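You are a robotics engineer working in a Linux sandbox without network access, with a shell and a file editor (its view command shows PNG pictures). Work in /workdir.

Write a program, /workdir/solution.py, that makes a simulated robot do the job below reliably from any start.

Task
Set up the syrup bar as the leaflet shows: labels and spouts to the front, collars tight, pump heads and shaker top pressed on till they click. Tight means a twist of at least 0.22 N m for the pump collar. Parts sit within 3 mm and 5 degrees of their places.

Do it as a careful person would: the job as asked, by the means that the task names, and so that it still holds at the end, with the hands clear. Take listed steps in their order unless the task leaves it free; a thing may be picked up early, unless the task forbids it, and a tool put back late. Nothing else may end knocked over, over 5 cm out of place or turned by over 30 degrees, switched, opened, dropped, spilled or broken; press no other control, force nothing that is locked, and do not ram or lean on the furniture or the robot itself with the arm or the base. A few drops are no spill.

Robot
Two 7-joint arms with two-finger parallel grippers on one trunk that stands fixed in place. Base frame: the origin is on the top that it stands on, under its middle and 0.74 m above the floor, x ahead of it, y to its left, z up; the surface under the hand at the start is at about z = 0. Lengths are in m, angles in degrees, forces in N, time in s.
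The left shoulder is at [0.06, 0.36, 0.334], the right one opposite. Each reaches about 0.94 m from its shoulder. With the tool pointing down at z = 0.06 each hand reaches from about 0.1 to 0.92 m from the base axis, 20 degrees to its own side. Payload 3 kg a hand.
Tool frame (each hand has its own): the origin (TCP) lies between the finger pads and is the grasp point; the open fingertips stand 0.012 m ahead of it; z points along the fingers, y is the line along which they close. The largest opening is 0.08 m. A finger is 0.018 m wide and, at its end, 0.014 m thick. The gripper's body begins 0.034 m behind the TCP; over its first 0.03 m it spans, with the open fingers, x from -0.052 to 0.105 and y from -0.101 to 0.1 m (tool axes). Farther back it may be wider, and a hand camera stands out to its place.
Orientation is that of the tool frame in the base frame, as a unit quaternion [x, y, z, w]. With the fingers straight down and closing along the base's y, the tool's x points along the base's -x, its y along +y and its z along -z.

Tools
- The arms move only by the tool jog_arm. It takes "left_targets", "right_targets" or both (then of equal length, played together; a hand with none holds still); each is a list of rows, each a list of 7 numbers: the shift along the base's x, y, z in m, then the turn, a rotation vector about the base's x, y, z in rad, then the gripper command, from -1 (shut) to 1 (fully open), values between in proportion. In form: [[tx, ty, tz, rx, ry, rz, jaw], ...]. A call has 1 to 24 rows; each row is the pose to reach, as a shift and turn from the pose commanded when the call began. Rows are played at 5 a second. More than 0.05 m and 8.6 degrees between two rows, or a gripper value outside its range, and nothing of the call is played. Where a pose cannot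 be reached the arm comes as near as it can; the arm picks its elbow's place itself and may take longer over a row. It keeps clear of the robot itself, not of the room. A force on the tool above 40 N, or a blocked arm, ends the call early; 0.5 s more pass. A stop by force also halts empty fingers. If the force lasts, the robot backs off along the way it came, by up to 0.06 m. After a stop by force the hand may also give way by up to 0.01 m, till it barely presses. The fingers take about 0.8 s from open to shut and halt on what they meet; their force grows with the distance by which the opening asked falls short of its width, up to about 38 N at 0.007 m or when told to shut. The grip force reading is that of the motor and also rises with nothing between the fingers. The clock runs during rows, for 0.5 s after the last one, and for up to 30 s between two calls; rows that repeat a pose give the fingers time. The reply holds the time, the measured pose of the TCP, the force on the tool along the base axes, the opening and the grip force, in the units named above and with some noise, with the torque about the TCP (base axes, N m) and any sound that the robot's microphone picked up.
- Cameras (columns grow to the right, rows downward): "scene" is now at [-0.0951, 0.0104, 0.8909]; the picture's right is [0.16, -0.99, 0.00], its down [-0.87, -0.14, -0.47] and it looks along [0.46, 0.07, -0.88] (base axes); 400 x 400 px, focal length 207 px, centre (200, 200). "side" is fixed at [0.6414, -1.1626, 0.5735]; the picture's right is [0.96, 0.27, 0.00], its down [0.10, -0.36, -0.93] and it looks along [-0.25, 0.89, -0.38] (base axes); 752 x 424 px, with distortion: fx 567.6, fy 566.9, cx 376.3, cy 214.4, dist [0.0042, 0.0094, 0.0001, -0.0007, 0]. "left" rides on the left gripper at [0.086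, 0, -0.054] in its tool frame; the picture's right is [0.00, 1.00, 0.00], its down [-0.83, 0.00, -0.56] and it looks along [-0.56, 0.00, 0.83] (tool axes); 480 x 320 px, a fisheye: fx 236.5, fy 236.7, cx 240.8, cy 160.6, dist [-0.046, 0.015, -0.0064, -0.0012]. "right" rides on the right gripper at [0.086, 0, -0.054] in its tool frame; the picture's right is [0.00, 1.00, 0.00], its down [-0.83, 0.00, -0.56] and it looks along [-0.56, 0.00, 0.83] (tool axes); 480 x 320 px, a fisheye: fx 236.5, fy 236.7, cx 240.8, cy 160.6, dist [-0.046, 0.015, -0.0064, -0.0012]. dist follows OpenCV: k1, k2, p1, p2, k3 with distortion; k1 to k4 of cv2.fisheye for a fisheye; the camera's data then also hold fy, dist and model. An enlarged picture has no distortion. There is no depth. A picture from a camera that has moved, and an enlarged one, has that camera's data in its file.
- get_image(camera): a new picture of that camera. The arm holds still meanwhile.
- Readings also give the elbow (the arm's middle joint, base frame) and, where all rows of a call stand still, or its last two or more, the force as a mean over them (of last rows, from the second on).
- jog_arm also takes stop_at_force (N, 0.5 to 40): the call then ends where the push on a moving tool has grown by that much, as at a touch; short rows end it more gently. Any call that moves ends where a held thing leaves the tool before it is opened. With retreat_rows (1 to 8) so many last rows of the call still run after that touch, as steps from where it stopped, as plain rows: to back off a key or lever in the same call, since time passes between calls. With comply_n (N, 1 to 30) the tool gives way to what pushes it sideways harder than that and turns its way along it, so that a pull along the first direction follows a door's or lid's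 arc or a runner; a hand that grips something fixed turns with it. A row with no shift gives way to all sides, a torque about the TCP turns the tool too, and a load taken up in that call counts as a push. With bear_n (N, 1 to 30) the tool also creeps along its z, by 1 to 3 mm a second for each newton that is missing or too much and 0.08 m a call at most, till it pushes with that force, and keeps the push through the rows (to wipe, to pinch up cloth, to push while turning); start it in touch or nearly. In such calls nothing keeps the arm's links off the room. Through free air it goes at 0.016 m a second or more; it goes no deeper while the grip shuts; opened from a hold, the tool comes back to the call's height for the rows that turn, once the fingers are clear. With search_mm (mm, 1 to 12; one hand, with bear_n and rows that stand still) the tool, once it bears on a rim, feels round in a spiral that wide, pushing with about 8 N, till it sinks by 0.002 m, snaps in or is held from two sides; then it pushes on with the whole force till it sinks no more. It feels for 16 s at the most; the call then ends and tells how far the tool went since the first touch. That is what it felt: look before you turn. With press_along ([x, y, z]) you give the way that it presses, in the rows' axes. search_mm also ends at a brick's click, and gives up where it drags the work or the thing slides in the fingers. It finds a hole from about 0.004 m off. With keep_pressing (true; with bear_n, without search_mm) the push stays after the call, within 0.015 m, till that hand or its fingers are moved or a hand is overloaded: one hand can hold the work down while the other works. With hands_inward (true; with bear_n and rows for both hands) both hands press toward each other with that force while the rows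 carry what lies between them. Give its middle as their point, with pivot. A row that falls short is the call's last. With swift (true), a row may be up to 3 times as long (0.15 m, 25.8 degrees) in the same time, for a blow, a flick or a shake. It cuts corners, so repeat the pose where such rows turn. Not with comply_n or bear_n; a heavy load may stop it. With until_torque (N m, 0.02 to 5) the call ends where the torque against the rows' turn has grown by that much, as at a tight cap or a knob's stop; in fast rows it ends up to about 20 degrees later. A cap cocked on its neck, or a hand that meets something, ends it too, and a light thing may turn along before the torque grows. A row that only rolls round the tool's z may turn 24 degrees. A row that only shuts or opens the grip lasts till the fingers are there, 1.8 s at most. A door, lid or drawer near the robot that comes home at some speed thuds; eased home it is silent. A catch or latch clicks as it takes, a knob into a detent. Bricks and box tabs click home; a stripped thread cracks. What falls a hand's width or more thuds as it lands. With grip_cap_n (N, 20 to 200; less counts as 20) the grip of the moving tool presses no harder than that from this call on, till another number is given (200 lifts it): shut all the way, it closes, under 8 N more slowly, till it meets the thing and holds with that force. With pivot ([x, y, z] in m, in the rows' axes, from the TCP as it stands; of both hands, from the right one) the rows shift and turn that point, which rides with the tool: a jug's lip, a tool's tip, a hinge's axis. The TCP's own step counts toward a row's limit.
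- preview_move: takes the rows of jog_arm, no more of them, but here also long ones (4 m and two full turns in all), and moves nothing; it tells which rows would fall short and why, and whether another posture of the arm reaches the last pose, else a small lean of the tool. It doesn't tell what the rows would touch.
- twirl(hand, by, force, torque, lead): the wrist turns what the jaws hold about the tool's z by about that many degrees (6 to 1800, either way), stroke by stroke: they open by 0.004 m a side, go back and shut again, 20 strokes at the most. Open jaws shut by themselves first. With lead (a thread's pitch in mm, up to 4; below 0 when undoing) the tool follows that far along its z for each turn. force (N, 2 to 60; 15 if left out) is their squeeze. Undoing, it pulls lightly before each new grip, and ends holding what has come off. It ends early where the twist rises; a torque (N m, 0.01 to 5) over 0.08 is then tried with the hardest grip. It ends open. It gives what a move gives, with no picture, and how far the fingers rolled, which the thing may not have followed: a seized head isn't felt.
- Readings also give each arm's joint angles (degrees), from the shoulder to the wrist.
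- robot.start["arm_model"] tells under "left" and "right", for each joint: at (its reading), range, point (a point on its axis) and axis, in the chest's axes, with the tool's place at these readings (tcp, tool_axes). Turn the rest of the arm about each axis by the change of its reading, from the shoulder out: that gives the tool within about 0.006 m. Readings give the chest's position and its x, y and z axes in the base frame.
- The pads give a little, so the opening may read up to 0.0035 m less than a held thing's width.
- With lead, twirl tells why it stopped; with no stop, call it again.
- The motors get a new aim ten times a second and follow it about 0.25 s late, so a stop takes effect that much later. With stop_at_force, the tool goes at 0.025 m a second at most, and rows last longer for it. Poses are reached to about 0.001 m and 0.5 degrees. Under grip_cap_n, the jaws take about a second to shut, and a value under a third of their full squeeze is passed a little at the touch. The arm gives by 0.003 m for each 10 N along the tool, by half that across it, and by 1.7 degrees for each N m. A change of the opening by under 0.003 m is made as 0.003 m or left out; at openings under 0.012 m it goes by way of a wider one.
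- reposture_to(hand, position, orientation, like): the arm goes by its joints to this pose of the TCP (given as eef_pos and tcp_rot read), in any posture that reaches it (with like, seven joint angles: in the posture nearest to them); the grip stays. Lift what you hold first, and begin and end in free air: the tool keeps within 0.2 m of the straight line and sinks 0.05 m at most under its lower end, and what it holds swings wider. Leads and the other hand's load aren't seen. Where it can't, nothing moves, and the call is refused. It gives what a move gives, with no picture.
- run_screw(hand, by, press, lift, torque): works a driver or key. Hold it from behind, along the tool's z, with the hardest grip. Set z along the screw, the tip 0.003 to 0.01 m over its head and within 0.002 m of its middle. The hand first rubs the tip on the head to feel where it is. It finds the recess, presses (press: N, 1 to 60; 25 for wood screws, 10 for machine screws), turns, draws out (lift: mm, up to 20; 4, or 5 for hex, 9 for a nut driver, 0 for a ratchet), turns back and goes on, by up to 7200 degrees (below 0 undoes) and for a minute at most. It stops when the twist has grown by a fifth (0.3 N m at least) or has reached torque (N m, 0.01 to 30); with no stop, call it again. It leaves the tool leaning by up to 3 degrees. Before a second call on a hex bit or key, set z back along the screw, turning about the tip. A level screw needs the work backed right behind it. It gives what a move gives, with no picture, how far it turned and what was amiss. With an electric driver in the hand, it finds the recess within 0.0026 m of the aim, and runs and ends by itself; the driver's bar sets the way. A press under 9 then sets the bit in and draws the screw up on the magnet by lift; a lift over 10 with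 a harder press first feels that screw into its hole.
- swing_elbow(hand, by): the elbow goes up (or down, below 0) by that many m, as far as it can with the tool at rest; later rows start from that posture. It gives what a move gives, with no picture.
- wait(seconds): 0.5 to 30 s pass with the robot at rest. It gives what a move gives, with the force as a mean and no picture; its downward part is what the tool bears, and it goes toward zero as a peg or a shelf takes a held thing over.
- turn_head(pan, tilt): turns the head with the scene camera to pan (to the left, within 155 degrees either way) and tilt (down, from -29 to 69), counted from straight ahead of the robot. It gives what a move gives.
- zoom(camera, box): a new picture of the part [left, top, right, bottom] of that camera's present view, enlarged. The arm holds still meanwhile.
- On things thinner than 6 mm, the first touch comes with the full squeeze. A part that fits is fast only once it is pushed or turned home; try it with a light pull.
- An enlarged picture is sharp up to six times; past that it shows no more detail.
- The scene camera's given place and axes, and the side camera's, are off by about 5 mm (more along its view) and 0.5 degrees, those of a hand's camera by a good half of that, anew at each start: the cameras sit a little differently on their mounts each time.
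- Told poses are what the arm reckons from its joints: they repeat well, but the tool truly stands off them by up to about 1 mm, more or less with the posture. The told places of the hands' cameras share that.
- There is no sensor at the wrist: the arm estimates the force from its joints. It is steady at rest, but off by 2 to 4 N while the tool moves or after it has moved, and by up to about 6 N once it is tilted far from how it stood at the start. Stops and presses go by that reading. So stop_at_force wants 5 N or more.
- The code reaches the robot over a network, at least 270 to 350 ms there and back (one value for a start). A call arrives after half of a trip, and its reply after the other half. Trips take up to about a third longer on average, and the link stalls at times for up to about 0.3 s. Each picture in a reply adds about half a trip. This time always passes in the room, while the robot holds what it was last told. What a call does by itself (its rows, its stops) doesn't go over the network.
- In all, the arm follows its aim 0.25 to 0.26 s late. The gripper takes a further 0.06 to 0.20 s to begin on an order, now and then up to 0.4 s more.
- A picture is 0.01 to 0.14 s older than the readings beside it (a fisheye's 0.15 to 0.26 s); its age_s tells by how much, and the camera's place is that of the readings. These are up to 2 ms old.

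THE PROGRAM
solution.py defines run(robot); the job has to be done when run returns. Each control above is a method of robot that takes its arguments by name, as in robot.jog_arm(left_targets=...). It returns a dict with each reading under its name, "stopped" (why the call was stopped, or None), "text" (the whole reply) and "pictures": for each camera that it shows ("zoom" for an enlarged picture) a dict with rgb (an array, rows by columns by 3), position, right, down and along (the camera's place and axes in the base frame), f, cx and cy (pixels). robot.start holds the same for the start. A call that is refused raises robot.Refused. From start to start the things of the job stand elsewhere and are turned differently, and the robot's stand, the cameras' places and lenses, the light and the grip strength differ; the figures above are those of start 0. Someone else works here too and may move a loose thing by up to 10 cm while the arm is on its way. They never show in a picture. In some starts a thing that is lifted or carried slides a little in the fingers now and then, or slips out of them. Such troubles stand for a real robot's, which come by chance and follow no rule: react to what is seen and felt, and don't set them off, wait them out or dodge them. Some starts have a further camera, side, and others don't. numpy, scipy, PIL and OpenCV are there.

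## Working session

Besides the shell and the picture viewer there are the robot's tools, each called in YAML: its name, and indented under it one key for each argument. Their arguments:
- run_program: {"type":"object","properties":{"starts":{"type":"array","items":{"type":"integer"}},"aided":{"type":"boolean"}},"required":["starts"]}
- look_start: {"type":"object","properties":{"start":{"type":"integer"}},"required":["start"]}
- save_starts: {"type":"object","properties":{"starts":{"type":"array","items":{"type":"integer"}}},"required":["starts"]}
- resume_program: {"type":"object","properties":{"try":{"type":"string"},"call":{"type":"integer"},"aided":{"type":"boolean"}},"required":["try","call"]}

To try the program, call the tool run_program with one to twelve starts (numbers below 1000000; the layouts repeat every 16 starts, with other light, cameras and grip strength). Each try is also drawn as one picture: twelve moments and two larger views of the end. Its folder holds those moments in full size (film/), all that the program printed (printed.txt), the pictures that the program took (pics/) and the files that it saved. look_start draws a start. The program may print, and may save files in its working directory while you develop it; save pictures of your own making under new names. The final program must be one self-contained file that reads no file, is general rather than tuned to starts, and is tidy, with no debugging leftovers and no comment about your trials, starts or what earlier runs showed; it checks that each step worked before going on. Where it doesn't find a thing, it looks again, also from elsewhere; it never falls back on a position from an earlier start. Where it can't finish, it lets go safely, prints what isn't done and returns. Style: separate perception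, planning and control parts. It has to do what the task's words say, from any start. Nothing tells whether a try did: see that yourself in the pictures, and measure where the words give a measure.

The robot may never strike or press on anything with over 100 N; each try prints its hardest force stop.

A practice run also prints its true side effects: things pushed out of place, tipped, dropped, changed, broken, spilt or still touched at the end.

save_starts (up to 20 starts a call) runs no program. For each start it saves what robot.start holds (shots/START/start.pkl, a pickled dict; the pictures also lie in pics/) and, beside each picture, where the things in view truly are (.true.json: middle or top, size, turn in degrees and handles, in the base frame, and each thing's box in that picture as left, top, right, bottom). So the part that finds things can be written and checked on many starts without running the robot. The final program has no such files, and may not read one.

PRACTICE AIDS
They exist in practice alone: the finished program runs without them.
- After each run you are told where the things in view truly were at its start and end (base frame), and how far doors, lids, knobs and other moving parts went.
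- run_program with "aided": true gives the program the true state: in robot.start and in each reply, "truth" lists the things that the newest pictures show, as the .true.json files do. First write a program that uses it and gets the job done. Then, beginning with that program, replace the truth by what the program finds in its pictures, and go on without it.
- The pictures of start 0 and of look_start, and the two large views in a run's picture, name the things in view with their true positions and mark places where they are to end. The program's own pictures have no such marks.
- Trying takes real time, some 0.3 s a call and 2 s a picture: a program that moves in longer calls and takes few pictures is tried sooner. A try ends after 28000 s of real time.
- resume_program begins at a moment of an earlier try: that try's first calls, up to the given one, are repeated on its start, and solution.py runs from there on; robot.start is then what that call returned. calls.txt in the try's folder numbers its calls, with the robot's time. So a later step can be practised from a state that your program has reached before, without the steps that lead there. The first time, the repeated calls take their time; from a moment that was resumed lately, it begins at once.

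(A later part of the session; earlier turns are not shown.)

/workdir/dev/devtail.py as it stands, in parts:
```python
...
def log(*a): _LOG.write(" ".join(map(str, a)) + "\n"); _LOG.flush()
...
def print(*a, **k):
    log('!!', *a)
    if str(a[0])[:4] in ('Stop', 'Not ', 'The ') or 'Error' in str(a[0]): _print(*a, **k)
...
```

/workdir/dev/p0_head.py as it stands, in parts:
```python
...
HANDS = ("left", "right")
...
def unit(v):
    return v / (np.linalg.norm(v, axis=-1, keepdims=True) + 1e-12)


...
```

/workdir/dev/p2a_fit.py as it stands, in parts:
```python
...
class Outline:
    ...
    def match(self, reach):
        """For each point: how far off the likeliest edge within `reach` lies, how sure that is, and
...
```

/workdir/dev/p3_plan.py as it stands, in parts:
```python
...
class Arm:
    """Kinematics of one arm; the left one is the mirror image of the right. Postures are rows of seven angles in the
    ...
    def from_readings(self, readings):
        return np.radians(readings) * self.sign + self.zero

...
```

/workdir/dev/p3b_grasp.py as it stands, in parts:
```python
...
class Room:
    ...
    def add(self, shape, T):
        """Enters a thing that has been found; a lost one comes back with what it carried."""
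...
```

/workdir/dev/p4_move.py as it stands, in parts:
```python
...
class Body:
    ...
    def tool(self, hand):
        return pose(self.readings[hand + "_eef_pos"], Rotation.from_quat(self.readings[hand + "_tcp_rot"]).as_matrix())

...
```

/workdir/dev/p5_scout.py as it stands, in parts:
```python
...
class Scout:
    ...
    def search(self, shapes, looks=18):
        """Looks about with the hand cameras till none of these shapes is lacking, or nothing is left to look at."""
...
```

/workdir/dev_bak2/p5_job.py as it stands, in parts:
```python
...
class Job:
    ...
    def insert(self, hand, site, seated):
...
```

```bash
cd /workdir; tail -n 62 runs/039_start189/log.txt | grep -v REFUSED | cut -c1-260; grep -n "^#47[0-4]" runs/039_start189/log.txt | cut -c1-330;  grep -c REFUSED runs/03[6-9]*/log.txt | grep -v ':0'
```

```text
!! head of the chocolate flask: there is no way to get there
!! Stopped: the head of the chocolate flask could not be fitted.
#475 reposture_to  r  t 1471.7 p [0.3548, -0.4948, 0.1134] F [-0.4, -2.0, -0.6] T [0.02, 0.0, 0.05] w 0.027 33.5 q [-41.0, 7.0, -1.7, 151.2, -135.4, -17.0, 85.7] dq 9 
#476 reposture_to  r  t 1473.0 p [0.3587, -0.477, 0.1162] F [0.4, -1.3, -0.9] T [0.05, 0.15, -0.1] w 0.027 34.3 q [-50.0, 6.2, 12.2, 150.7, -142.8, -16.1, 97.1] dq 8 
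#477 reposture_to  r  t 1474.7 p [0.3568, -0.3832, 0.0559] F [-0.3, -1.1, 0.1] T [0.02, 0.04, 0.01] w 0.027 33.5 q [-62.3, 19.1, 36.6, 154.5, -141.4, -1.9, 85.2] dq 0 
#478 zoom {'camera': 'right', 'box': [82, 154, 298, 300]}
   #478 in hand 0.69 202 [ 0.4 -0.6 -0.4] [-0.1 -0.   0.1] ERR [ 1.3 -0.2  0.6] yaw -1.1 tilt 0.1/0 | before ERR [1.4 0.5 0.3] yaw -1.0 tilt 0.1/0
#479 jog_arm  r d=[ 0.1  0.7 -0.3] j=-1.00 n=1 t 1477.2 p [0.357, -0.382, 0.0558] F [0.2, -1.5, -0.5] T [0.11, 0.08, 0.02] w 0.027 34.4  
#480 jog_arm {'stop_at_force': 8} r d=[  0.   0. -28.] j=-1.00 n=2 t 1479.1 p [0.3569, -0.3824, 0.0279] F [0.0, -1.0, 2.3] T [0.01, 0.06, 0.05] w 0.027 33.8  
#481 jog_arm {'stop_at_force': 7} r d=[  0.    0.  -19.3] j=-1.00 n=10 t 1481.5 p [0.357, -0.3821, 0.0161] F [-0.2, -0.4, 1.8] T [-0.15, 0.01, 0.02] w 0.027 34.0  stopped in row 8 (right hand): the force on the tool changed by as much as was asked; the command
#482 jog_arm  r d=[0. 0. 0.] j=0.15 n=1 t 1482.8 p [0.357, -0.3821, 0.016] F [-0.3, -0.3, 1.8] T [-0.16, -0.01, 0.02] w 0.046 0.0  
#483 jog_arm  r d=[-16.   -8.5  67.6] j=0.15 n=4 t 1484.4 p [0.3412, -0.3906, 0.084] F [1.0, -0.4, -1.3] T [-0.08, 0.12, -0.06] w 0.046 0.1  
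#484 reposture_to  r  t 1486.2 p [0.3377, -0.4915, 0.0949] F [-0.1, 1.1, -0.4] T [-0.32, 0.12, -0.02] w 0.046 0.1 q [-74.1, 7.9, 28.5, 156.6, -130.1, -9.2, 83.7] dq 9 
#485 reposture_to  r  t 1488.3 p [0.271, -0.6543, 0.09] F [1.4, 0.7, -0.4] T [-0.1, 0.16, -0.09] w 0.046 0.1 q [-73.5, 8.8, 1.3, 157.4, -92.2, -6.4, 66.7] dq 2 
#486 reposture_to  r  t 1490.2 p [0.4803, -0.7314, 0.1261] F [-1.2, -0.1, -1.5] T [-0.1, -0.08, 0.07] w 0.046 0.1 q [-72.3, 21.4, 29.3, 130.2, -51.7, 25.1, 77.9] dq 0 
#487 reposture_to  r  t 1493.0 p [0.5566, -0.5038, 0.6959] F [0.8, 0.3, 0.4] T [-0.01, 0.09, 0.01] w 0.046 0.0 q [-20.5, -5.9, 8.3, 75.1, -11.0, 96.1, 36.2] dq 1 
#488 reposture_to  r  t 1495.0 p [0.4241, -0.3598, 0.8427] F [0.3, 0.3, -0.3] T [-0.11, 0.11, -0.06] w 0.046 0.2 q [-1.4, -9.8, 1.1, 49.7, 0.2, 120.0, -0.4] dq 1 
!! Not done, or not confirmed: head of the chocolate flask, head of the raspberry flask, head of the mint flask, sprinkle shaker, shaker top.
#489 get_image {'camera': 'scene'}
#490 zoom {'camera': 'scene', 'box': [178, 134, 282, 238]}
REAL 1547 cpu 263 MB 407
660:#470 reposture_to  r  t 1264.9 p [0.2991, -0.4709, 0.1066] F [2.0, -0.2, -0.6] T [-0.1, 0.33, -0.02] w 0.027 33.7 q [-73.2, 5.6, 23.0, 159.3, -135.0, -18.1, 56.8] dq 5 
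661:#471 reposture_to {} REFUSED it found no way there; nothing moved right [0.26, -0.711, 0.094] [-115.6, 13.3, 40.1, 157.6, -57.4, -0.2, 21.7]
662:#471 reposture_to {} REFUSED it found no way there; nothing moved right [0.26, -0.711, 0.094] [-115.6, 13.3, 40.1, 157.6, -57.4, -0.2, 21.7]
663:#471 reposture_to {} REFUSED it found no way there; nothing moved right [0.26, -0.711, 0.094] [-115.6, 13.3, 40.1, 157.6, -57.4, -0.2, 21.7]
664:#471 jog_arm  r d=[ 29.3 -52.   -1. ] r18.2 j=-1.00 n=3 t 1267.4 p [0.3284, -0.523, 0.1046] F [0.4, 0.5, 0.1] T [-0.29, 0.11, 0.01] w 0.027 33.9  
665:#472 jog_arm  r d=[  3.8 -66.9  -1.3] r18.0 j=-1.00 n=4 t 1269.2 p [0.3318, -0.5903, 0.1046] F [1.1, 0.4, -0.9] T [-0.12, -0.03, 0.06] w 0.027 34.4  
666:#473 jog_arm  r d=[-24.2 -67.2  -3.5] r17.9 j=-1.00 n=4 t 1270.9 p [0.3081, -0.657, 0.1009] F [0.2, -0.4, 0.2] T [-0.13, 0.15, 0.09] w 0.027 33.7  
667:#474 jog_arm  r d=[-47.3 -54.6  -6.4] r17.8 j=-1.00 n=4 t 1272.6 p [0.2604, -0.7116, 0.0946] F [1.3, 0.3, 0.7] T [-0.31, 0.15, -0.04] w 0.027 33.9  
runs/037_start108/log.txt:3
runs/038_start157/log.txt:3
runs/038_start163/log.txt:3
runs/039_start177/log.txt:9
runs/039_start179/log.txt:1
runs/039_start182/log.txt:3
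runs/039_start189/log.txt:447
```

View /workdir/runs/039_start189/film.png

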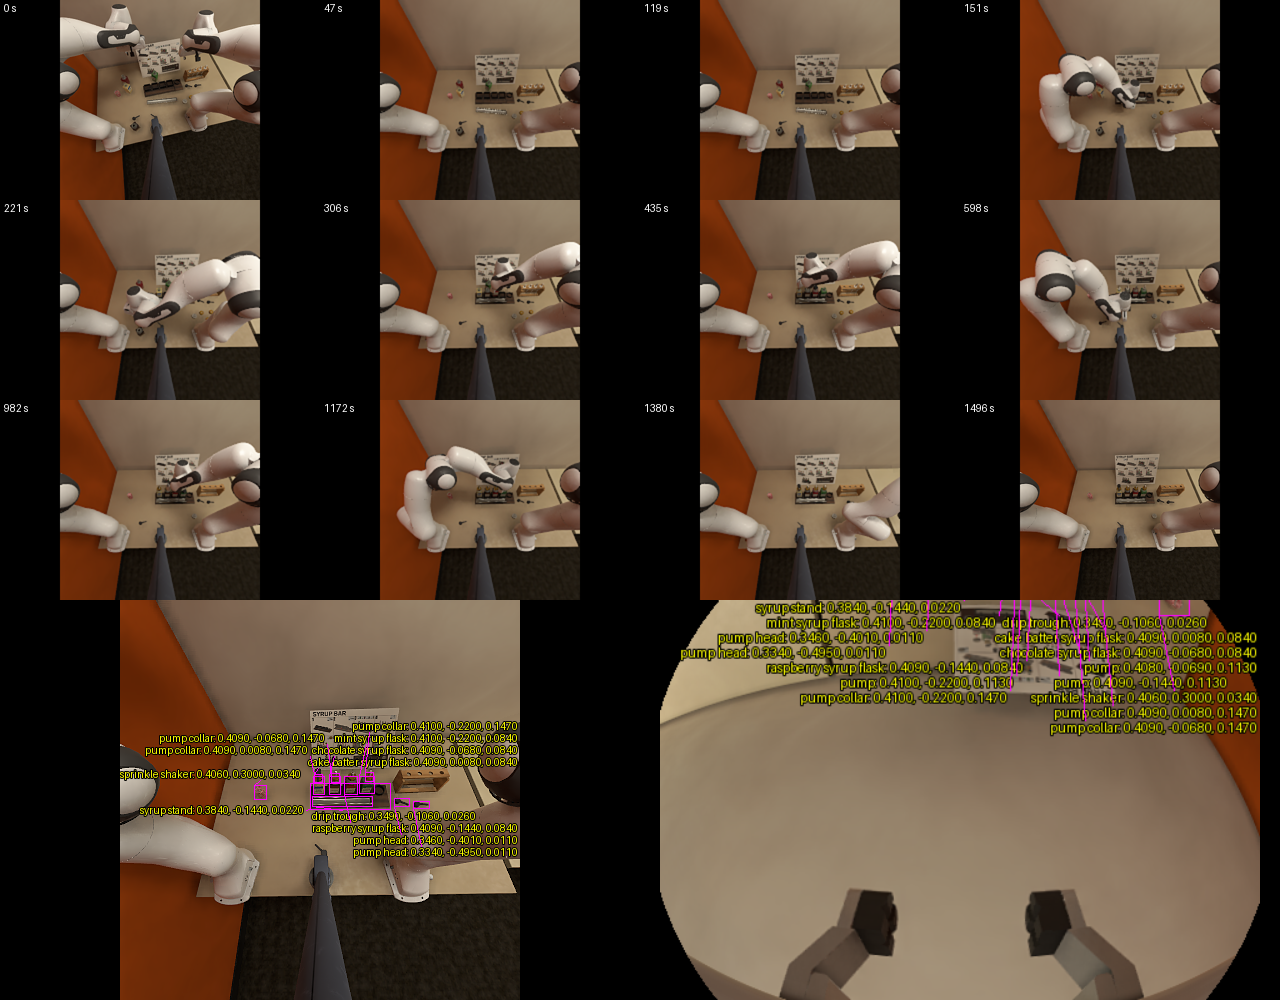

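```bash
cd /workdir; sed -n 1,200p dev/devtail.py | head -120; ls dev
```

```text
# ---- development logger ----
import time as _time, pickle as _pickle, traceback as _tb
_LOG = open('log.txt', 'w'); _T0 = _time.time(); _PICS = []; _FITS = []
np.set_printoptions(precision=2, suppress=True, linewidth=250)
def log(*a): _LOG.write(" ".join(map(str, a)) + "\n"); _LOG.flush()
class _Spy:
    def __init__(s, robot): s.robot = robot; s.start = robot.start; s.Refused = robot.Refused; s.n = 0; s.last = robot.start; s.truth = []; s.known = {}
    def __getattr__(s, name):
        def call(**k):
            s.n += 1
            kk = {a: (round(b, 3) if isinstance(b, float) else b) for a, b in k.items() if a not in ('left_targets', 'right_targets', 'position', 'orientation', 'like', 'hand')}
            try: r = getattr(s.robot, name)(**k)
            except s.robot.Refused as e:
                log(f'#{s.n}', name, kk, 'REFUSED', e, k.get('hand'), np.round(k.get('position', 0), 3).tolist(), np.round(k.get('like', 0), 1).tolist()); s.n -= 1; raise
            if 'truth' in r:
                s.truth = r['truth']
                for t in s.truth:
                    old = s.known.setdefault(t['name'], [])
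                    if not any(np.linalg.norm(np.subtract(t['centre'], c)) < .008 for c in old):
                        if s.n > 30 and (t['foot_top_z'][0] < .012 or t['tilt'] > 15): log(f'   #{s.n} TRUTH new place', t['name'], t['centre'], t['yaw'], t['tilt'])
                        old.append(t['centre'])
            if name in ('zoom', 'get_image'):
                pic = list(r['pictures'].values())[0]
                _PICS.append(dict(n=s.n, camera=k['camera'], kind=name, position=pic['position'], cx=pic['cx'], truth=r.get('truth'),
                                  **{a: s.last[a] for a in ('left_eef_pos', 'left_tcp_rot', 'right_eef_pos', 'right_tcp_rot', 'left_width', 'right_width')}))
                log(f'#{s.n}', name, kk); return r
            if 'left_eef_pos' in r: s.last = r
            h = s.h = 'left' if 'left_targets' in k or k.get('hand') == 'left' else 'right' if name != 'wait' else getattr(s, '__dict__').get('h', 'left')
            extra = [l for l in r['text'].split('\n') if not l.startswith(('left_', 'right_', 'chest', 'head pan', 'time_s', 'left joints', 'right joints', 'stops so far'))]
            rows = k.get(h + '_targets')
            log(f'#{s.n}', name, kk or '', h[0], (f'd={(np.array(rows[-1][:3]) * 1000).round(1)}{f" r{np.degrees(np.linalg.norm(rows[-1][3:6])):.1f}" if np.linalg.norm(rows[-1][3:6]) > .01 else ""} j={rows[-1][6]:.2f} n={len(rows)}' if rows else ''), 't', r.get('time_s'), 'p', r.get(h + '_eef_pos'), 'F', r.get(h + '_ft_force'), 'T', r.get(h + '_ft_torque'),
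                'w', r.get(h + '_width'), r.get(h + '_grip_force'), f"q {r.get(h + '_joint angles')} dq {np.abs(np.array(r.get(h + '_joint angles')) - k['like']).max():.0f}" if name == 'reposture_to' else '', ' | '.join(extra))
            return r
        return call
def key(s): return s.name if s is s.kind else f'{s.name}#{FALLEN[s.kind].index(s) if s in FALLEN[s.kind] else 0}'
def truth_of(shape, T, within=.03):
    while shape is not shape.kind: shape, T = shape.righted, T @ shape.rest
    n = 'syrup stand' if shape is STAND else shape.name.replace(' flask', ' syrup flask')
    c = {STAND: (0, 0, .022), TROUGH: (0, 0, .01), PUMP: (0, 0, .078), COLLAR: (0, 0, .0085), HEAD: (0, -.0205, .0105), SHAKER: (0, 0, .034), TOP: (0, 0, .008)}.get(shape, (0, 0, .0675))
    P = apply(T, c); L = [t for t in SPY.truth if t['name'] == n]
    t = min(L, key=lambda t: np.linalg.norm(P - t['centre'])) if L else None
    return (t, P) if t and np.linalg.norm(P - t['centre']) < within else (None, P)
def truth_error(shape, T):
    t, P = truth_of(shape, T)
    return f"ERR {((P - t['centre']) * 1000).round(1)} yaw {np.degrees(wrap(yaw_of(T) - t['yaw'] * DEG, shape.symmetry or 1e-6)):.1f} tilt {np.degrees(lean_of(T)):.1f}/{t['tilt']}" if t else ''
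def _record(kind, shape, T, picture, fit, **more):
    _FITS.append(dict(kind=kind, n=SPY.n, shape=key(shape), T=T, camera=picture.camera, eye=picture.pose, blockers=[(b.frame, b.half, b.radius) for b in picture.blockers],
                      fit=fit.pose, support=fit.support, truth=truth_of(shape, T)[0], **more))
_in_hand, _locate, _calibrate, _measure, _fill = locate_in_hand, locate, calibrate, Scout.measure, Job.fill
def locate_in_hand(shape, T, tool, picture, *a):
    fit = _in_hand(shape, T, tool, picture, *a); change = inverse(tool) @ fit.pose @ inverse(T) @ tool
    _record('hand', shape, T, picture, fit, tool=tool)
    log(f'   #{SPY.n} in hand', round(fit.support, 2), len(fit.sure), (change[:3, 3] * 1000).round(1), np.degrees(Rotation.from_matrix(change[:3, :3]).as_rotvec()).round(1), truth_error(shape, fit.pose), '| before', truth_error(shape, T))
    return fit
_relocate = relocate
def relocate(*a):
    global _LAST
    _LAST = _relocate(*a); return _LAST
def calibrate(shape, pictures, *a, **k):
    fit, mount = _calibrate(shape, pictures, *a, **k)
    log('   calibrated', pictures[0].camera, truth_error(shape, fit)); return fit, mount
def _logged_measure(self, thing, picture, *a, **k):
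    T = thing.pose
    try: return _measure(self, thing, picture, *a, **k)
    finally:
        fit = _LAST; _record('rest', thing.shape, T, picture, fit, args=a, looks=self.looks_of(thing) is not thing.shape, placed=thing.placed)
        log(f'   #{SPY.n} measure', key(thing.shape), round(fit.support, 2), len(fit.sure), 'moved', ((fit.pose[:3, 3] - T[:3, 3]) * 1000).round(1), round(np.degrees(wrap(yaw_of(fit.pose) - yaw_of(T))), 1), truth_error(thing.shape, fit.pose))
def _logged_fill(self, site, *a):
    global JOB; JOB = self
    log('==', site.name); checkpoint(self)
    if site is self.sites[0]: show_room(self.room)
    r = _fill(self, site, *a)
    log('   done', site.name, [(t['name'][:11], t['centre'], t['yaw'], t['tilt']) for t in SPY.truth if np.linalg.norm(t['centre'][:2] - site.pose[:2, 3]) < .03 and 'stand' not in t['name']]); return r
_print = print
def print(*a, **k):
    log('!!', *a)
    if str(a[0])[:4] in ('Stop', 'Not ', 'The ') or 'Error' in str(a[0]): _print(*a, **k)
_add = Room.add
def _logged_add(self, shape, T):
    log(f'   #{SPY.n} found', key(shape), (T[:3, 3] * 1000).round(), truth_error(shape, T)); return _add(self, shape, T)
Scout.measure, Job.fill, Room.add = _logged_measure, _logged_fill, _logged_add
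def show_room(room):
    log('area', room.area.tolist())
    for t in room.things: log('  ', t.shape.name, t.pose[:3, 3] * 1000, round(np.degrees(yaw_of(t.pose))), {k: round(float(v), 2) for k, v in t.signs.items()} or '', truth_error(t.shape, t.pose))
_run = run if 'run' in globals() else None
def run(robot):
    global SPY, _START
    SPY = _Spy(robot); _START = dict(robot.start)
    try:
        (globals().get('experiment') or _run)(SPY)
        if 'JOB' in globals():
            uv = JOB.scout.cameras.picture(SPY.get_image(camera='scene')['pictures']['scene'], 'scene').project(JOB.room.all(STAND)[0].pose[:3, 3] + .1 * UP)
            cv2.imwrite('end.png', JOB.scout.cameras.zoom('scene', uv - 52, uv + 52)['rgb'][..., ::-1]); _pickle.dump(SPY.truth, open('end.pkl', 'wb'))
    except Exception:
        log(_tb.format_exc()); print(_tb.format_exc()[-200:])
    finally:
        log('REAL', round(_time.time() - _T0), 'cpu', round(_time.process_time()), 'MB', __import__('resource').getrusage(0).ru_maxrss // 1024); _pickle.dump(_PICS, open('pics.pkl', 'wb')); _pickle.dump(_FITS, open('fits.pkl', 'wb'))
_SHAPES = {key(s): s for s in [STAND, TROUGH, HEAD, TOP, RACK, LEAFLET, PUMP, COLLAR, SHAKER] + FLASKS + sum(FALLEN.values(), [])}
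_SHAPES['x'] = Shape('x', HEAD.creases, HEAD.opaque, HEAD.bulk)
def checkpoint(job, tag=''):
    th = job.room.things + job.room.lost; ix = lambda t: None if t is None else th.index(t)
    d = dict(things=[{**vars(t), 'shape': key(t.shape), 'carrier': ix(t.carrier)} for t in th], lost=len(job.room.lost), area=job.room.area, sites=[ix(s.thing) for s in job.sites], done=[s.done for s in job.sites], fast=[s.fast for s in job.sites], mounts=job.scout.cameras.mounts,
             jaws=job.body.jaws, aims=job.body.aims, loads={h: l and (ix(l.thing), vars(l.hold), l.held) for h, l in job.mover.loads.items()}, unseen=job.scout.unseen, start=_START, last={k: v for k, v in job.body.readings.items() if k != 'pictures'})
    _pickle.dump(d, open(f'cp_{SPY.n}.pkl', 'wb')); log('CHECKPOINT', SPY.n, tag, 'cpu', round(_time.process_time()), 'real', round(_time.time() - _T0))
def restore(robot, path):
    global _START
    d = _pickle.load(open(path, 'rb')); robot.start = _START = d['start']; robot.n = int(path.split('_')[-1][:-4]); robot.last = d['last']
    job = Job(robot); job.body.readings = d['last']; job.body.jaws = d['jaws']; job.body.aims = d['aims']; job.room.area = d['area']; job.scout.cameras.mounts = d['mounts']; job.scout.unseen = d['unseen']
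    for t in d['things']:
        job.room.things.append(Thing(_SHAPES[t['shape']], t['pose'])); vars(job.room.things[-1]).update({k: v for k, v in t.items() if k != 'shape'})
    th = job.room.things; job.sites = leaflet_steps(job.room.all(STAND)[0])
    for t in th: t.carrier = None if t.carrier is None else th[t.carrier]
    k = len(th) - d['lost']; job.room.things, job.room.lost = th[:k], th[k:]
    for s, i, k in zip(job.sites, d['sites'], d['done']): s.thing, s.done = None if i is None else th[i], k
    for s, k in zip(job.sites, d.get('fast', d['done'])): s.fast = k
    job.mover.loads.update({h: l and Load(th[l[0]], Hold(**l[1]), l[2], th[l[0]].pose) for h, l in d['loads'].items()})
    return job
base_x.py
build.py
chk.py
devtail.py
fitlib.py
kin.py
kin0.py
kin1.py
lf
lg
lib.py
lx
off.py
offjob.py
ov.py
ov2.py
p0_head.py
p1_shapes.py
p2a_fit.py
p2b_find.py
p3_plan.py
p3b_grasp.py
p4_move.py
p5_scout.py
p6_job.py
regress.py
show.py
smoke.py
sub.py
t1.py
t10.py
t11.py
t12.py
t12b.py
t13.py
t14.py
t15.py
t16.py
t17.py
t18.py
t19.py
t1b.py
t2.py
t20.py
t21.py
t22.py
t23.py
t24.py
t25.py
t26.py
t27.py
t28.py
t29.py
t3.py
t30.py
t31.py
t32.py
t33.py
t34.py
t35.py
t36.py
t37.py
t38.py
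t39.py
t3b.py
t4.py
t40.py
t41.py
t42.py
t43.py
t44.py
t45.py
t46.py
t47.py
t48.py
t49.py
t5.py
t6.py
t7.py
t8.py
t8b.py
t9.py
t_dbg.py
t_ends.py
t_ends2.py
t_reach.py
t_sight.py
x1.py
x10.py
x11.py
x12.py
x13.py
x14.py
x2.py
x3.py
x_data.py
x_survey.py
```

```bash
cd /workdir; export OMP_NUM_THREADS=1; cat dev/lib.py | head -40; cat > dev/t50.py <<'E'
import sys,re,glob,pickle,numpy as np
sys.path.insert(0,'/workdir/dev')
src=''.join(open(f'/workdir/dev/{p}.py').read() for p in 'p0_head p1_shapes p2a_fit p2b_find p3_plan p3b_grasp'.split())
exec(src)
np.set_printoptions(precision=1,suppress=True,linewidth=200)
rows=[]
for d in sorted(glob.glob('/workdir/runs/03[6-9]_*')):
    cps=glob.glob(d+'/cp_*.pkl')
    if not cps: continue
    st=pickle.load(open(cps[0],'rb'))['start']
    arms={h:Arm(h,st['arm_model'][h]) for h in HANDS}
    last={}; held={}
    seen=set()
    for l in open(d+'/log.txt'):
        m=re.match(r'#(\d+) (\w+)',l)
        if not m or m[2] in('zoom','get_image','turn_head'): continue
        if 'REFUSED' in l:
            if m[2]!='reposture_to': print(d[-12:],l[:200]); continue
            mm=re.search(r'(left|right) \[[^]]*\] (\[[^]]*\])',l); h=mm[1]; q=arms[h].from_readings(eval(mm[2])); ok=False
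            if l in seen: continue
            seen.add(l)
        else:
            h={'l':'left','r':'right'}[re.search(r' ([lr]) ',l)[1]]
            g=float(re.search(r' w [\d.]+ ([\d.-]+)',l)[1]); held[h]=g>10
            if m[2]!='reposture_to': last[h]=None; continue
            q=arms[h].from_readings(eval(re.search(r' q (\[[^]]*\])',l)[1])); ok=True
        if last.get(h) is not None:
            a=last[h]; t=np.linspace(0,1,41)[:,None]; T=arms[h].tool(a+t*(q-a))
            g=T[:,2,:3]; lean=np.degrees(np.arccos(np.clip(g@g[0],-1,1))); lean2=np.degrees(np.arccos(np.clip(g@g[-1],-1,1)))
            P=T[:,:3,3]; line=unit(P[-1]-P[0]); al=np.clip((P-P[0])@line,0,np.linalg.norm(P[-1]-P[0])); off=np.linalg.norm(P-P[0]-al[:,None]*line,axis=1).max()
            z=T[:,:3,2]; tilt=np.degrees(np.arccos(-z[:,2]))
            rows.append((ok,held.get(h),lean.max(),lean[-1],np.minimum(lean,lean2).max(),tilt.max()-max(tilt[0],tilt[-1]),off*1000,(min(P[0,2],P[-1,2])-P[:,2].min())*1000,P[:,2].min()*1000,np.degrees(abs(q-a).max()),d[-12:],m[1]))
        elif not ok: print('refused, start unknown',d[-12:],m[1],held.get(h),np.degrees(q))
        if ok: last[h]=q
print(len(rows))
for r in rows:
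    if not r[0]: print('REF',r[1],np.array(r[2:10]),r[10:])
for k,n in ((2,'lean'),(4,'min lean'),(5,'tilt over')):
    print(n)
    for r in sorted((r for r in rows if r[0] and r[1]),key=lambda r:-r[k])[:6]: print('  ok',r[1],np.array(r[2:10]),r[10:])
E
python3 dev/t50.py 2>&1 | grep -v "start189 475" | cut -c1-200
```

```text
import numpy as np, cv2, json, pickle, glob
def load_pic(path):
    j=json.load(open(path[:-4]+'.json'))
    for k in ('position','right','down','along','dist'):
        if k in j: j[k]=np.array(j[k],float)
    j['rgb']=cv2.imread(path)[...,::-1].copy()
    return j
def proj(p,X):
    X=np.asarray(X,float); d=X-p['position']
    x=d@p['right']; y=d@p['down']; z=d@p['along']
    f=p['f']; fy=p.get('fy',f)
    if p.get('model')=='fisheye':
        r=np.hypot(x,y)+1e-12; th=np.arctan2(r,z); k=p['dist']; t2=th*th
        td=th*(1+t2*(k[0]+t2*(k[1]+t2*(k[2]+t2*k[3]))))
        return np.stack([p['cx']+f*td*x/r,p['cy']+fy*td*y/r],-1)
    return np.stack([p['cx']+f*x/z,p['cy']+fy*y/z],-1)
def ortho(p,z=0,xr=(-0.2,0.9),yr=(-0.8,0.95),res=0.003):
    xs=np.arange(xr[1],xr[0],-res); ys=np.arange(yr[1],yr[0],-res)
    X,Y=np.meshgrid(xs,ys,indexing='ij')
    uv=proj(p,np.stack([X,Y,np.full_like(X,z)],-1)).astype(np.float32)
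    return cv2.remap(p['rgb'],uv[...,0]-.5,uv[...,1]-.5,cv2.INTER_LINEAR)
def truth(s):
    return json.load(open(f'/workdir/shots/{s%16}/pics/000_scene.true.json'))['things']
def save(name,rgb): cv2.imwrite('/workdir/v/'+name,np.ascontiguousarray(rgb[...,::-1]))
def grid(ims,n):
    h=max(i.shape[0] for i in ims); w=max(i.shape[1] for i in ims)
    ims=[cv2.copyMakeBorder(i,0,h-i.shape[0],0,w-i.shape[1],cv2.BORDER_CONSTANT) for i in ims]
    while len(ims)%n: ims.append(np.zeros_like(ims[0]))
    return np.vstack([np.hstack(ims[i:i+n]) for i in range(0,len(ims),n)])
def run_pics(run):
    meta=pickle.load(open(f'/workdir/runs/{run}/pics.pkl','rb'))
    files=[f for f in sorted(glob.glob(f'/workdir/runs/{run}/pics/*.png'),key=lambda f:int(f.split('/')[-1].split('_')[0])) if not f.split('/')[-1].startswith('000_')]
    out=[]; files=[f for f in files if 'zoom' in f][-len(meta):]
    for m,f in zip(meta,files):
        p=load_pic(f); assert np.allclose(p['position'],m['position'],atol=1e-3),f; p.update({k:v for k,v in m.items() if k not in p}); p['file']=f; out.append(p)
    return out
def bright(im,g=0.7): return (255*(np.clip(im/np.percentile(im,99.5),0,1))**g).astype(np.uint8)
def label(im,t): im=np.ascontiguousarray(im); cv2.putText(im,str(t),(4,16),0,0.55,(0,255,255),1); return im
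def stitched(run):
    P=run_pics(run); t=P[2:10]; d=dict(t[0]); d['rgb']=np.vstack([np.hstack([p['rgb'] for p in t[4*j:4*j+4]]) for j in (0,1)]); return d,P
4178
REF False [  4.1   0.1   4.1   4.   59.    0.3 265.2  66.9] ('037_start108', '60')
REF True [  6.1   0.1   6.1   5.5 103.5   0.   69.9  92.5] ('038_start157', '507')
REF True [ 6.4  0.2  6.3  5.   9.1  0.  89.5 79.8] ('038_start163', '501')
REF False [  4.5   4.5   2.3   0.    4.9   1.3 165.8  17.6] ('039_start177', '82')
REF False [  2.6   2.6   1.3   0.    2.2   0.  166.3  10.4] ('039_start177', '83')
REF False [  0.7   0.7   0.3   0.    3.3   0.  175.   13.4] ('039_start177', '85')
REF False [ 49.8  49.8  24.7   0.  137.8   0.  278.6 103.2] ('039_start179', '371')
REF False [  0.1   0.1   0.    0.   16.7   0.  842.3  29.3] ('039_start182', '292')
REF True [ 4.6  0.2  4.6  3.7 51.5  0.  94.1 77.6] ('039_start189', '471')
lean
  ok True [ 47.3   0.4  46.9   0.   41.6   0.  186.8 252.6] ('038_start165', '528')
  ok True [44.8 44.8 22.5  0.  38.3  0.  92.2 60.4] ('038_start157', '514')
  ok True [ 36.5  36.5  18.2   0.   11.2   7.9 102.2  47.7] ('039_start180', '519')
  ok True [ 35.   35.   17.4   0.  118.5   0.  285.4 101.2] ('036_start153', '608')
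  ok True [ 30.   30.   21.    0.    0.2   0.  156.  177.5] ('036_start153', '611')
  ok True [ 25.   25.   18.1   0.    7.9   2.  207.6 169.2] ('039_start180', '488')
min lean
  ok True [ 47.3   0.4  46.9   0.   41.6   0.  186.8 252.6] ('038_start165', '528')
  ok True [44.8 44.8 22.5  0.  38.3  0.  92.2 60.4] ('038_start157', '514')
  ok True [ 21.3   0.1  21.3   0.   72.5   0.  116.4 117.9] ('036_start145', '490')
  ok True [ 30.   30.   21.    0.    0.2   0.  156.  177.5] ('036_start153', '611')
  ok True [ 19.8   0.6  19.2   0.   16.6   0.  118.7 264.4] ('038_start168', '468')
  ok True [ 36.5  36.5  18.2   0.   11.2   7.9 102.2  47.7] ('039_start180', '519')
tilt over
  ok True [ 12.6   0.1  12.6  12.6  52.8   0.  114.   74.5] ('038_start174', '496')
  ok True [ 12.4   0.1  12.3  12.3  52.4   0.  113.4  75.2] ('038_start158', '481')
  ok True [ 10.1   0.5  10.1  10.   89.1   0.  113.9  45.4] ('038_start168', '310')
  ok True [  9.6   0.3   9.6   9.6  86.6   0.  185.3  55.9] ('039_start188', '474')
  ok True [  9.3   0.2   9.3   8.9  36.7   0.  183.7  47.5] ('038_start156', '303')
  ok True [  9.3   0.5   8.9   8.8  98.9   0.  331.3  72.8] ('039_start177', '175')
```

```bash
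cd /workdir; for r in "038_start157 505 512" "038_start163 499 506" "039_start177 80 87" "039_start179 369 373" "039_start182 290 295" "037_start108 58 63"; do echo "== $r"; R=1 Q=1 W=200 dev/lg $r | uniq | grep -v "^ #"; done
```

```text
== 038_start157 505 512
#505 jog r d=[0. 0. 40.] j=-1.00 n=3 p [0.3556 -0.383 0.056] F [0.8 -1.3 -0.4] w 0.0272 33.8 
#506 rep r p [0.2927 -0.4688 0.1046] F [0.1 -1.1 0.0] w 0.0272 33.2 q [-81.1 6.4 30.8 159.1 -138.8 -17.8 57.7] dq 2 
#507 reposture_to {} REFUSED it found no way there; nothing moved right [0.141 -0.853 0.07] [-103.0 22.6 13.9 141.8 -46.3 2.4 32.3]
#507 rep r p [0.3202 -0.6796 0.1012] F [1.0 1.3 -1.5] w 0.0272 33.5 q [-89.7 14.4 20.1 149.9 -94.4 -8.2 47.2] dq 2 
#508 rep r p [0.3485 -0.7502 0.1528] F [0.0 -0.4 -0.9] w 0.0272 32.8 q [-88.7 6.5 29.0 148.5 -49.6 8.4 49.7] dq 2 
#509 rep r p [0.5547 -0.5003 0.2263] F [6.8 18.9 1.9] w 0.0 25.1 q [-36.4 -2.0 20.7 143.2 -21.3 24.3 46.3] dq 37 heard: thud | stopped: the held thing left the tool; the commanded pose is now the meas
!! head of the chocolate flask: the arm stopped on its way: stopped: the held thing left the tool; the commanded pose is now the measured one
#510 rep r p [0.4829 -0.459 0.2145] F [-0.6 -0.1 0.0] w 0.0 24.2 q [-7.2 -8.9 -6.0 148.2 -1.5 40.5 18.1] dq 1 
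#512 rep r p [0.5458 -0.4263 0.1488] F [-1.0 0.1 0.9] w 0.0 24.6 q [-4.1 8.2 -3.6 139.3 1.1 32.7 -19.7] dq 2 
== 038_start163 499 506
#499 jog r d=[0. 0. 40.] j=-1.00 n=3 p [0.4036 -0.4479 0.0585] F [0.6 -1.2 0.7] w 0.0682 29.2 
#500 rep r p [0.2301 -0.5944 0.0893] F [0.7 -1.0 1.2] w 0.0682 29.9 q [-106.4 9.9 28.8 157.6 -130.1 -11.3 67.4] dq 8 
#501 reposture_to {} REFUSED it found no way there; nothing moved right [0.333 -0.761 0.134] [-105.9 12.5 45.1 145.2 -50.3 17.4 66.0]
#501 rep r p [0.2986 -0.707 0.1106] F [0.4 0.4 1.1] w 0.0682 29.5 q [-102.6 10.8 33.3 151.3 -90.2 2.1 67.0] dq 4 
#502 rep r p [0.6315 -0.2798 0.3017] F [0.4 -1.9 0.0] w 0.0682 29.9 q [-48.6 0.4 55.7 128.0 9.5 36.4 -33.5] dq 7 
#503 rep r p [0.384 0.0056 0.2139] F [-0.2 -2.3 1.2] w 0.0682 29.7 q [-8.1 -2.9 54.1 141.4 27.9 37.4 -90.5] dq 2 
#504 rep r p [0.1995 0.0125 0.1185] F [0.1 -0.2 0.9] w 0.0682 29.8 q [12.6 4.7 53.2 151.9 17.8 33.1 -129.7] dq 0 
#505 rep r p [0.2003 0.0126 0.0582] F [0.6 -1.5 2.1] w 0.0682 30.2 q [19.9 19.1 42.1 151.3 0.3 22.0 -119.0] dq 2 
== 039_start177 80 87
#80 rep r p [0.2531 0.1977 0.2384] F [0.0 -0.8 1.7] w 0.08 0.0 q [38.4 11.6 33.0 123.2 -10.0 38.7 8.4] dq 1 
#81 rep r p [0.1693 0.1259 0.1667] F [1.5 0.0 2.8] w 0.08 0.1 q [7.1 19.6 72.7 138.7 -61.7 42.3 110.1] dq 3 
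#82 reposture_to {} REFUSED it found no way there; nothing moved right [0.031 0.147 0.175] [14.8 31.5 82.0 138.8 -79.3 49.4 108.0]
#82 rep r p [0.0992 0.1385 0.1665] F [1.6 0.6 2.6] w 0.08 0.0 q [12.4 22.9 75.6 139.1 -68.9 43.6 108.5] dq 3 
#83 reposture_to {} REFUSED it found no way there; nothing moved right [0.031 0.147 0.175] [14.8 31.5 82.0 138.8 -79.3 49.4 108.0]
#83 rep r p [0.0645 0.1426 0.1693] F [2.3 0.0 1.4] w 0.08 0.0 q [13.4 28.0 79.3 138.8 -74.5 47.5 108.4] dq 1 
#84 rep r p [0.1475 0.1343 0.1748] F [0.4 -0.3 2.1] w 0.08 0.0 q [1.4 26.4 81.0 139.9 -75.2 44.9 106.9] dq 3 
#85 reposture_to {} REFUSED it found no way there; nothing moved right [0.031 0.147 0.175] [14.8 31.5 82.0 138.8 -79.3 49.4 108.0]
#85 jog r d=[-117.1 13.1 0.5] r14.0 j=1.00 n=6 p [0.0305 0.1473 0.176] F [1.2 2.0 1.4] w 0.08 0.1 
#87 rep r p [0.1938 0.1542 0.1812] F [0.4 0.1 2.4] w 0.08 0.1 q [1.0 30.6 77.8 135.3 -77.6 46.5 101.7] dq 3 
== 039_start179 369 373
#369 jog l d=[-0.6 -0.9 70. ] j=0.40 n=4 p [0.3659 -0.1547 0.231] F [-0.6 1.1 -0.1] w 0.056 0.1 
 done collar of the raspberry flask [(raspberry s [0.366 -0.155 0.084] 91.0 0) (pump [0.366 -0.155 0.113] -59.0 0) (pump collar [0.366 -0.155 0.147] 113.0 0)]
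== collar of the mint flask
CHECKPOINT 369 cpu 140 real 909
#370 rep l p [0.3894 0.2061 0.8425] F [-0.3 -1.3 -0.7] w 0.056 0.0 q [21.4 -10.1 2.6 50.1 0.7 119.9 -0.5] dq 4 
#371 reposture_to {} REFUSED it found no way there; nothing moved right [0.226 -0.565 0.279] [-39.4 -28.4 -13.5 152.3 -1.3 85.0 10.7]
#371 rep r p [0.2257 -0.5645 0.2783] F [2.5 -1.2 -4.0] w 0.0542 0.0 q [-38.3 -28.5 -14.6 152.3 -1.6 85.0 10.9] dq 1 
#372 rep r p [0.2254 -0.5646 0.0787] F [-1.1 -1.5 -4.2] w 0.0542 0.1 q [-34.9 3.2 -17.5 160.0 6.5 46.9 1.6] dq 3 
#373 jog r d=[0. 0. 0.] j=0.35 n=1 p [0.2254 -0.5646 0.0786] F [0.0 -2.0 -3.2] w 0.0542 0.1 
== 039_start182 290 295
#290 jog l d=[0. 0. 0.] j=-1.00 n=1 p [0.136 -0.2147 0.015] F [0.9 -0.4 -0.6] w 0.036 37.1 
#291 jog l d=[0. 0. 40.] j=-1.00 n=3 p [0.1357 -0.2147 0.055] F [0.2 -0.9 -0.6] w 0.036 36.8 
#292 reposture_to {} REFUSED it found no way there; nothing moved right [0.423 -0.36 0.842] [0.0 -10.0 0.0 50.0 0.0 120.0 0.0]
#292 jog r d=[48.8 -99.2 -0.2] r17.4 j=-0.25 n=6 p [0.4067 -0.2511 0.8417] F [0.0 0.4 1.0] w 0.0303 0.0 
#293 jog r d=[16.9 -109.3 0.2] r17.6 j=-0.25 n=6 p [0.4225 -0.3606 0.8421] F [-0.1 -0.3 1.6] w 0.0303 0.2 
#294 rep l p [0.3853 0.1418 0.3716] F [0.2 0.3 -2.2] w 0.036 36.9 q [29.0 -29.4 4.2 141.9 2.5 67.4 4.8] dq 1 
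#295 rep l p [0.3849 0.1408 0.2416] F [1.8 -0.3 0.1] w 0.036 37.3 q [28.7 -19.6 5.4 154.1 2.9 45.3 4.8] dq 1 
== 037_start108 58 63
#59 rep r p [0.58 0.138 0.2657] F [0.3 0.6 -1.2] w 0.0802 0.1 q [37.6 34.6 8.2 78.9 -5.0 66.8 -43.6] dq 0 
#60 reposture_to {} REFUSED it found no way there; nothing moved right [0.231 0.359 0.404] [48.9 58.3 75.1 44.3 -57.5 102.9 -57.2]
#60 rep r p [0.3519 0.3153 0.3098] F [-0.5 -1.4 0.2] w 0.0802 0.0 q [43.0 46.7 42.4 61.4 -32.2 85.3 -50.1] dq 1 
#61 rep r p [0.2311 0.3587 0.2646] F [0.1 -0.4 0.4] w 0.0802 0.2 q [37.8 61.6 71.0 68.1 -56.6 85.0 -50.2] dq 4 
#62 rep r p [0.2315 0.3589 0.2038] F [-0.9 -0.6 0.6] w 0.0802 0.1 q [37.3 64.4 67.6 71.8 -58.1 79.1 -48.9] dq 5 
```

```bash
cd /workdir; for s in 180 182 183; do echo "== $s"; grep '!!' runs/039_start$s/log.txt | cut -c1-200; done; cat dev/x1.py | head -20; cat dev/build.py; cat dev/sub.py
```

```text
== 180
!! drip trough: the hand did not get through
!! head of the chocolate flask: the arm stopped on its way: stopped (right hand): the held thing left the tool; the commanded pose is now the measured one
!! The syrup bar is set up.
== 182
!! cake batter flask: the hand did not get through
!! mint flask: the label of the mint flask is not to be seen
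!! head of the mint flask: the pump head is not where it was
!! The syrup bar is set up.
== 183
!! head of the mint flask: the pump head is not where it was
!! shaker top: the shaker top is not where it was
!! The syrup bar is set up.
_bring = Hands.bring
def _skewed(self, hand, site):
    seated = _bring(self, hand, site)
    if site.name == "head of the cake batter flask":
        seated = seated @ upright(0, 0, 0, 0) ; c = upright(*site.pose[:3, 3])
        seated = c @ upright(0, 0, 0, (9 if hand == 'left' else -9) * DEG) @ inverse(c) @ seated
        self.body.glide(hand, raised(seated, site.entry + 0.003)); log('SKEWED')
    return seated
Hands.bring = _skewed
import sys
# usage: build.py final | build.py part1 part2 ... (dev build with logger)
P='/workdir/dev/'
ALL=['p0_head','p1_shapes','p2a_fit','p2b_find','p3_plan','p3b_grasp','p4_move','p5_scout','p6_job']
args=sys.argv[1:]
if args==['final']: parts=ALL
elif args and args[0]=='dev': parts=ALL+['devtail']+args[1:]
else: parts=args
open('/workdir/solution.py','w').write(''.join(open(P+p+'.py').read() for p in parts))
def sub(p,*pairs):
    p='/workdir/dev/'+p+'.py'; s=open(p).read()
    for a,b in pairs:
        if isinstance(a,tuple): i=s.index(a[0]); a=s[i:s.index(a[1],i) if a[1] else len(s)]
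        assert s.count(a)==1,(p,a,s.count(a))
        s=s.replace(a,b)
    open(p,'w').write(s)
```

```bash
cd /workdir; grep -n -B14 -A8 '!! drip' runs/039_start180/log.txt | cut -c1-250 | sed -E 's/ T \[[^]]*\]//'; echo; grep -n -B9 -A3 '!! head' runs/039_start180/log.txt | cut -c1-300| sed -E 's/ T \[[^]]*\]//'
```

```text
96-#49 jog_arm {'stop_at_force': 10} l d=[  0.  -0. -50.] j=-0.55 n=3 t 120.7 p [0.2772, -0.0164, 0.0195] F [-0.6, 1.0, -0.3] w 0.0177 0.0  
97-#50 zoom {'camera': 'left', 'box': [203, 5, 410, 315]}
98-   #50 measure drip trough 0.6 187 moved [ 0.6 -0.   0.2] -0.5 ERR [ 0.8 -0.2  0.2] yaw -0.5 tilt 0.0/0
99-#51 zoom {'camera': 'scene', 'box': [6, 103, 103, 200]}
100-#52 zoom {'camera': 'scene', 'box': [103, 103, 200, 200]}
101-#53 zoom {'camera': 'scene', 'box': [200, 103, 297, 200]}
102-#54 zoom {'camera': 'scene', 'box': [297, 103, 394, 200]}
103-#55 zoom {'camera': 'scene', 'box': [6, 200, 103, 297]}
104-#56 zoom {'camera': 'scene', 'box': [103, 200, 200, 297]}
105-#57 zoom {'camera': 'scene', 'box': [200, 200, 297, 297]}
106-#58 zoom {'camera': 'scene', 'box': [297, 200, 394, 297]}
107-#59 jog_arm  l d=[0. 0. 0.] j=-1.00 n=1 t 127.4 p [0.277, -0.0163, 0.0197] F [-1.0, 0.9, -0.3] w 0.0026 32.7  
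108-   #60 TRUTH new place drip trough [0.281, -0.019, 0.01] -92.0 0
109-#60 jog_arm  l d=[ 0.  0. 60.] j=-1.00 n=4 t 128.9 p [0.2769, -0.0162, 0.0805] F [-0.3, 0.1, 0.8] w 0.0 25.3  stopped in row 4 (left hand): the held thing left the tool; the commanded pose is now the measured one
110:!! drip trough: the hand did not get through
111-#61 jog_arm  l d=[ 0.1  0.  -0.5] j=-1.00 n=1 t 129.9 p [0.2769, -0.0159, 0.08] F [-0.2, 1.3, 1.3] w 0.0 25.4  
112-#62 reposture_to  l  t 132.7 p [0.3183, 0.0552, 0.2136] F [1.2, 0.8, 0.7] w 0.0 25.2 q [44.4, -14.6, 5.6, 154.3, 2.1, 40.3, -71.9] dq 0 
113-#63 zoom {'camera': 'left', 'box': [128, 49, 352, 273]}
114-   #63 found drip trough [282. -21.   0.] ERR [ 0.9 -2.1 -0. ] yaw -1.1 tilt 0.0/0
115-#64 reposture_to  l  t 139.2 p [0.3292, -0.007, 0.1648] F [-1.5, 0.8, 0.3] w 0.0 24.7 q [48.3, 1.0, 5.4, 145.9, 0.0, 32.9, -109.5] dq 6 
116-#65 zoom {'camera': 'left', 'box': [82, 76, 376, 223]}
117-   #65 measure drip trough 0.74 331 moved [-0.2  1.6  0.1] 0.5 ERR [ 0.7 -0.4  0.1] yaw -0.6 tilt 0.0/0
118-#66 reposture_to  l  t 143.2 p [0.2634, -0.0203, 0.0895] F [-2.0, 2.3, 0.5] w 0.0 24.7 q [52.3, 10.2, 8.7, 150.3, -4.9, 19.6, -27.3] dq 1 

667-   #473 measure pump head 0.67 205 moved [0.1 0.8 0.2] -0.0 
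668-#474 jog_arm  r d=[0.1 0.4 0.1] j=0.15 n=1 t 1171.7 p [0.1978, 0.1371, 0.0139] F [-0.6, -0.1, 0.4] w 0.0463 0.0  
669-#475 jog_arm  r d=[0.1 0.4 0.1] j=0.15 n=1 t 1172.8 p [0.1979, 0.1384, 0.0138] F [-0.6, -0.1, 0.0] w 0.0463 0.2  
670-#476 jog_arm  r d=[ 0.1 -0.4  0.1] j=0.15 n=1 t 1173.9 p [0.1981, 0.1373, 0.0146] F [0.2, 0.0, -0.2] w 0.0463 0.0  
671-#477 jog_arm  r d=[-0.1  0.3 -0.4] j=0.15 n=1 t 1174.9 p [0.1981, 0.1374, 0.0146] F [-0.3, 0.0, -1.1] w 0.0463 0.2  
672-#478 jog_arm  r d=[0. 0. 0.] j=-1.00 n=1 t 1176.4 p [0.198, 0.138, 0.0143] F [0.3, -0.2, -1.0] w 0.0273 31.6  
673-#479 jog_arm  r d=[ 0.  0. 40.] j=-1.00 n=3 t 1177.9 p [0.1976, 0.1375, 0.0534] F [-0.5, 0.8, -1.2] w 0.0273 32.3  
674-#480 reposture_to  r  t 1179.7 p [0.1971, 0.1372, 0.1834] F [0.5, -0.1, -1.0] w 0.0273 32.0 q [29.9, 10.2, 44.4, 133.7, -10.6, 39.3, 5.2] dq 0 
675-#481 reposture_to  r  t 1181.3 p [0.3228, 0.103, 0.2226] F [-1.6, -0.3, -2.1] w 0.0 21.5 q [34.4, 6.6, 26.5, 128.3, -5.1, 46.7, 21.3] dq 24 heard: thud | stopped (right hand): the held thing left the tool; the commanded pose is now the measured one
676:!! head of the chocolate flask: the arm stopped on its way: stopped (right hand): the held thing left the tool; the commanded pose is now the measured one
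677-#482 reposture_to  r  t 1183.4 p [0.2816, 0.0315, 0.2141] F [-1.1, 1.2, -1.3] w 0.0 21.6 q [40.5, -6.6, 20.2, 145.2, 3.3, 41.0, -2.0] dq 0 
678-#483 zoom {'camera': 'right', 'box': [131, 51, 354, 273]}
679-   #483 found pump head#2 [319. 178.   0.] 
```

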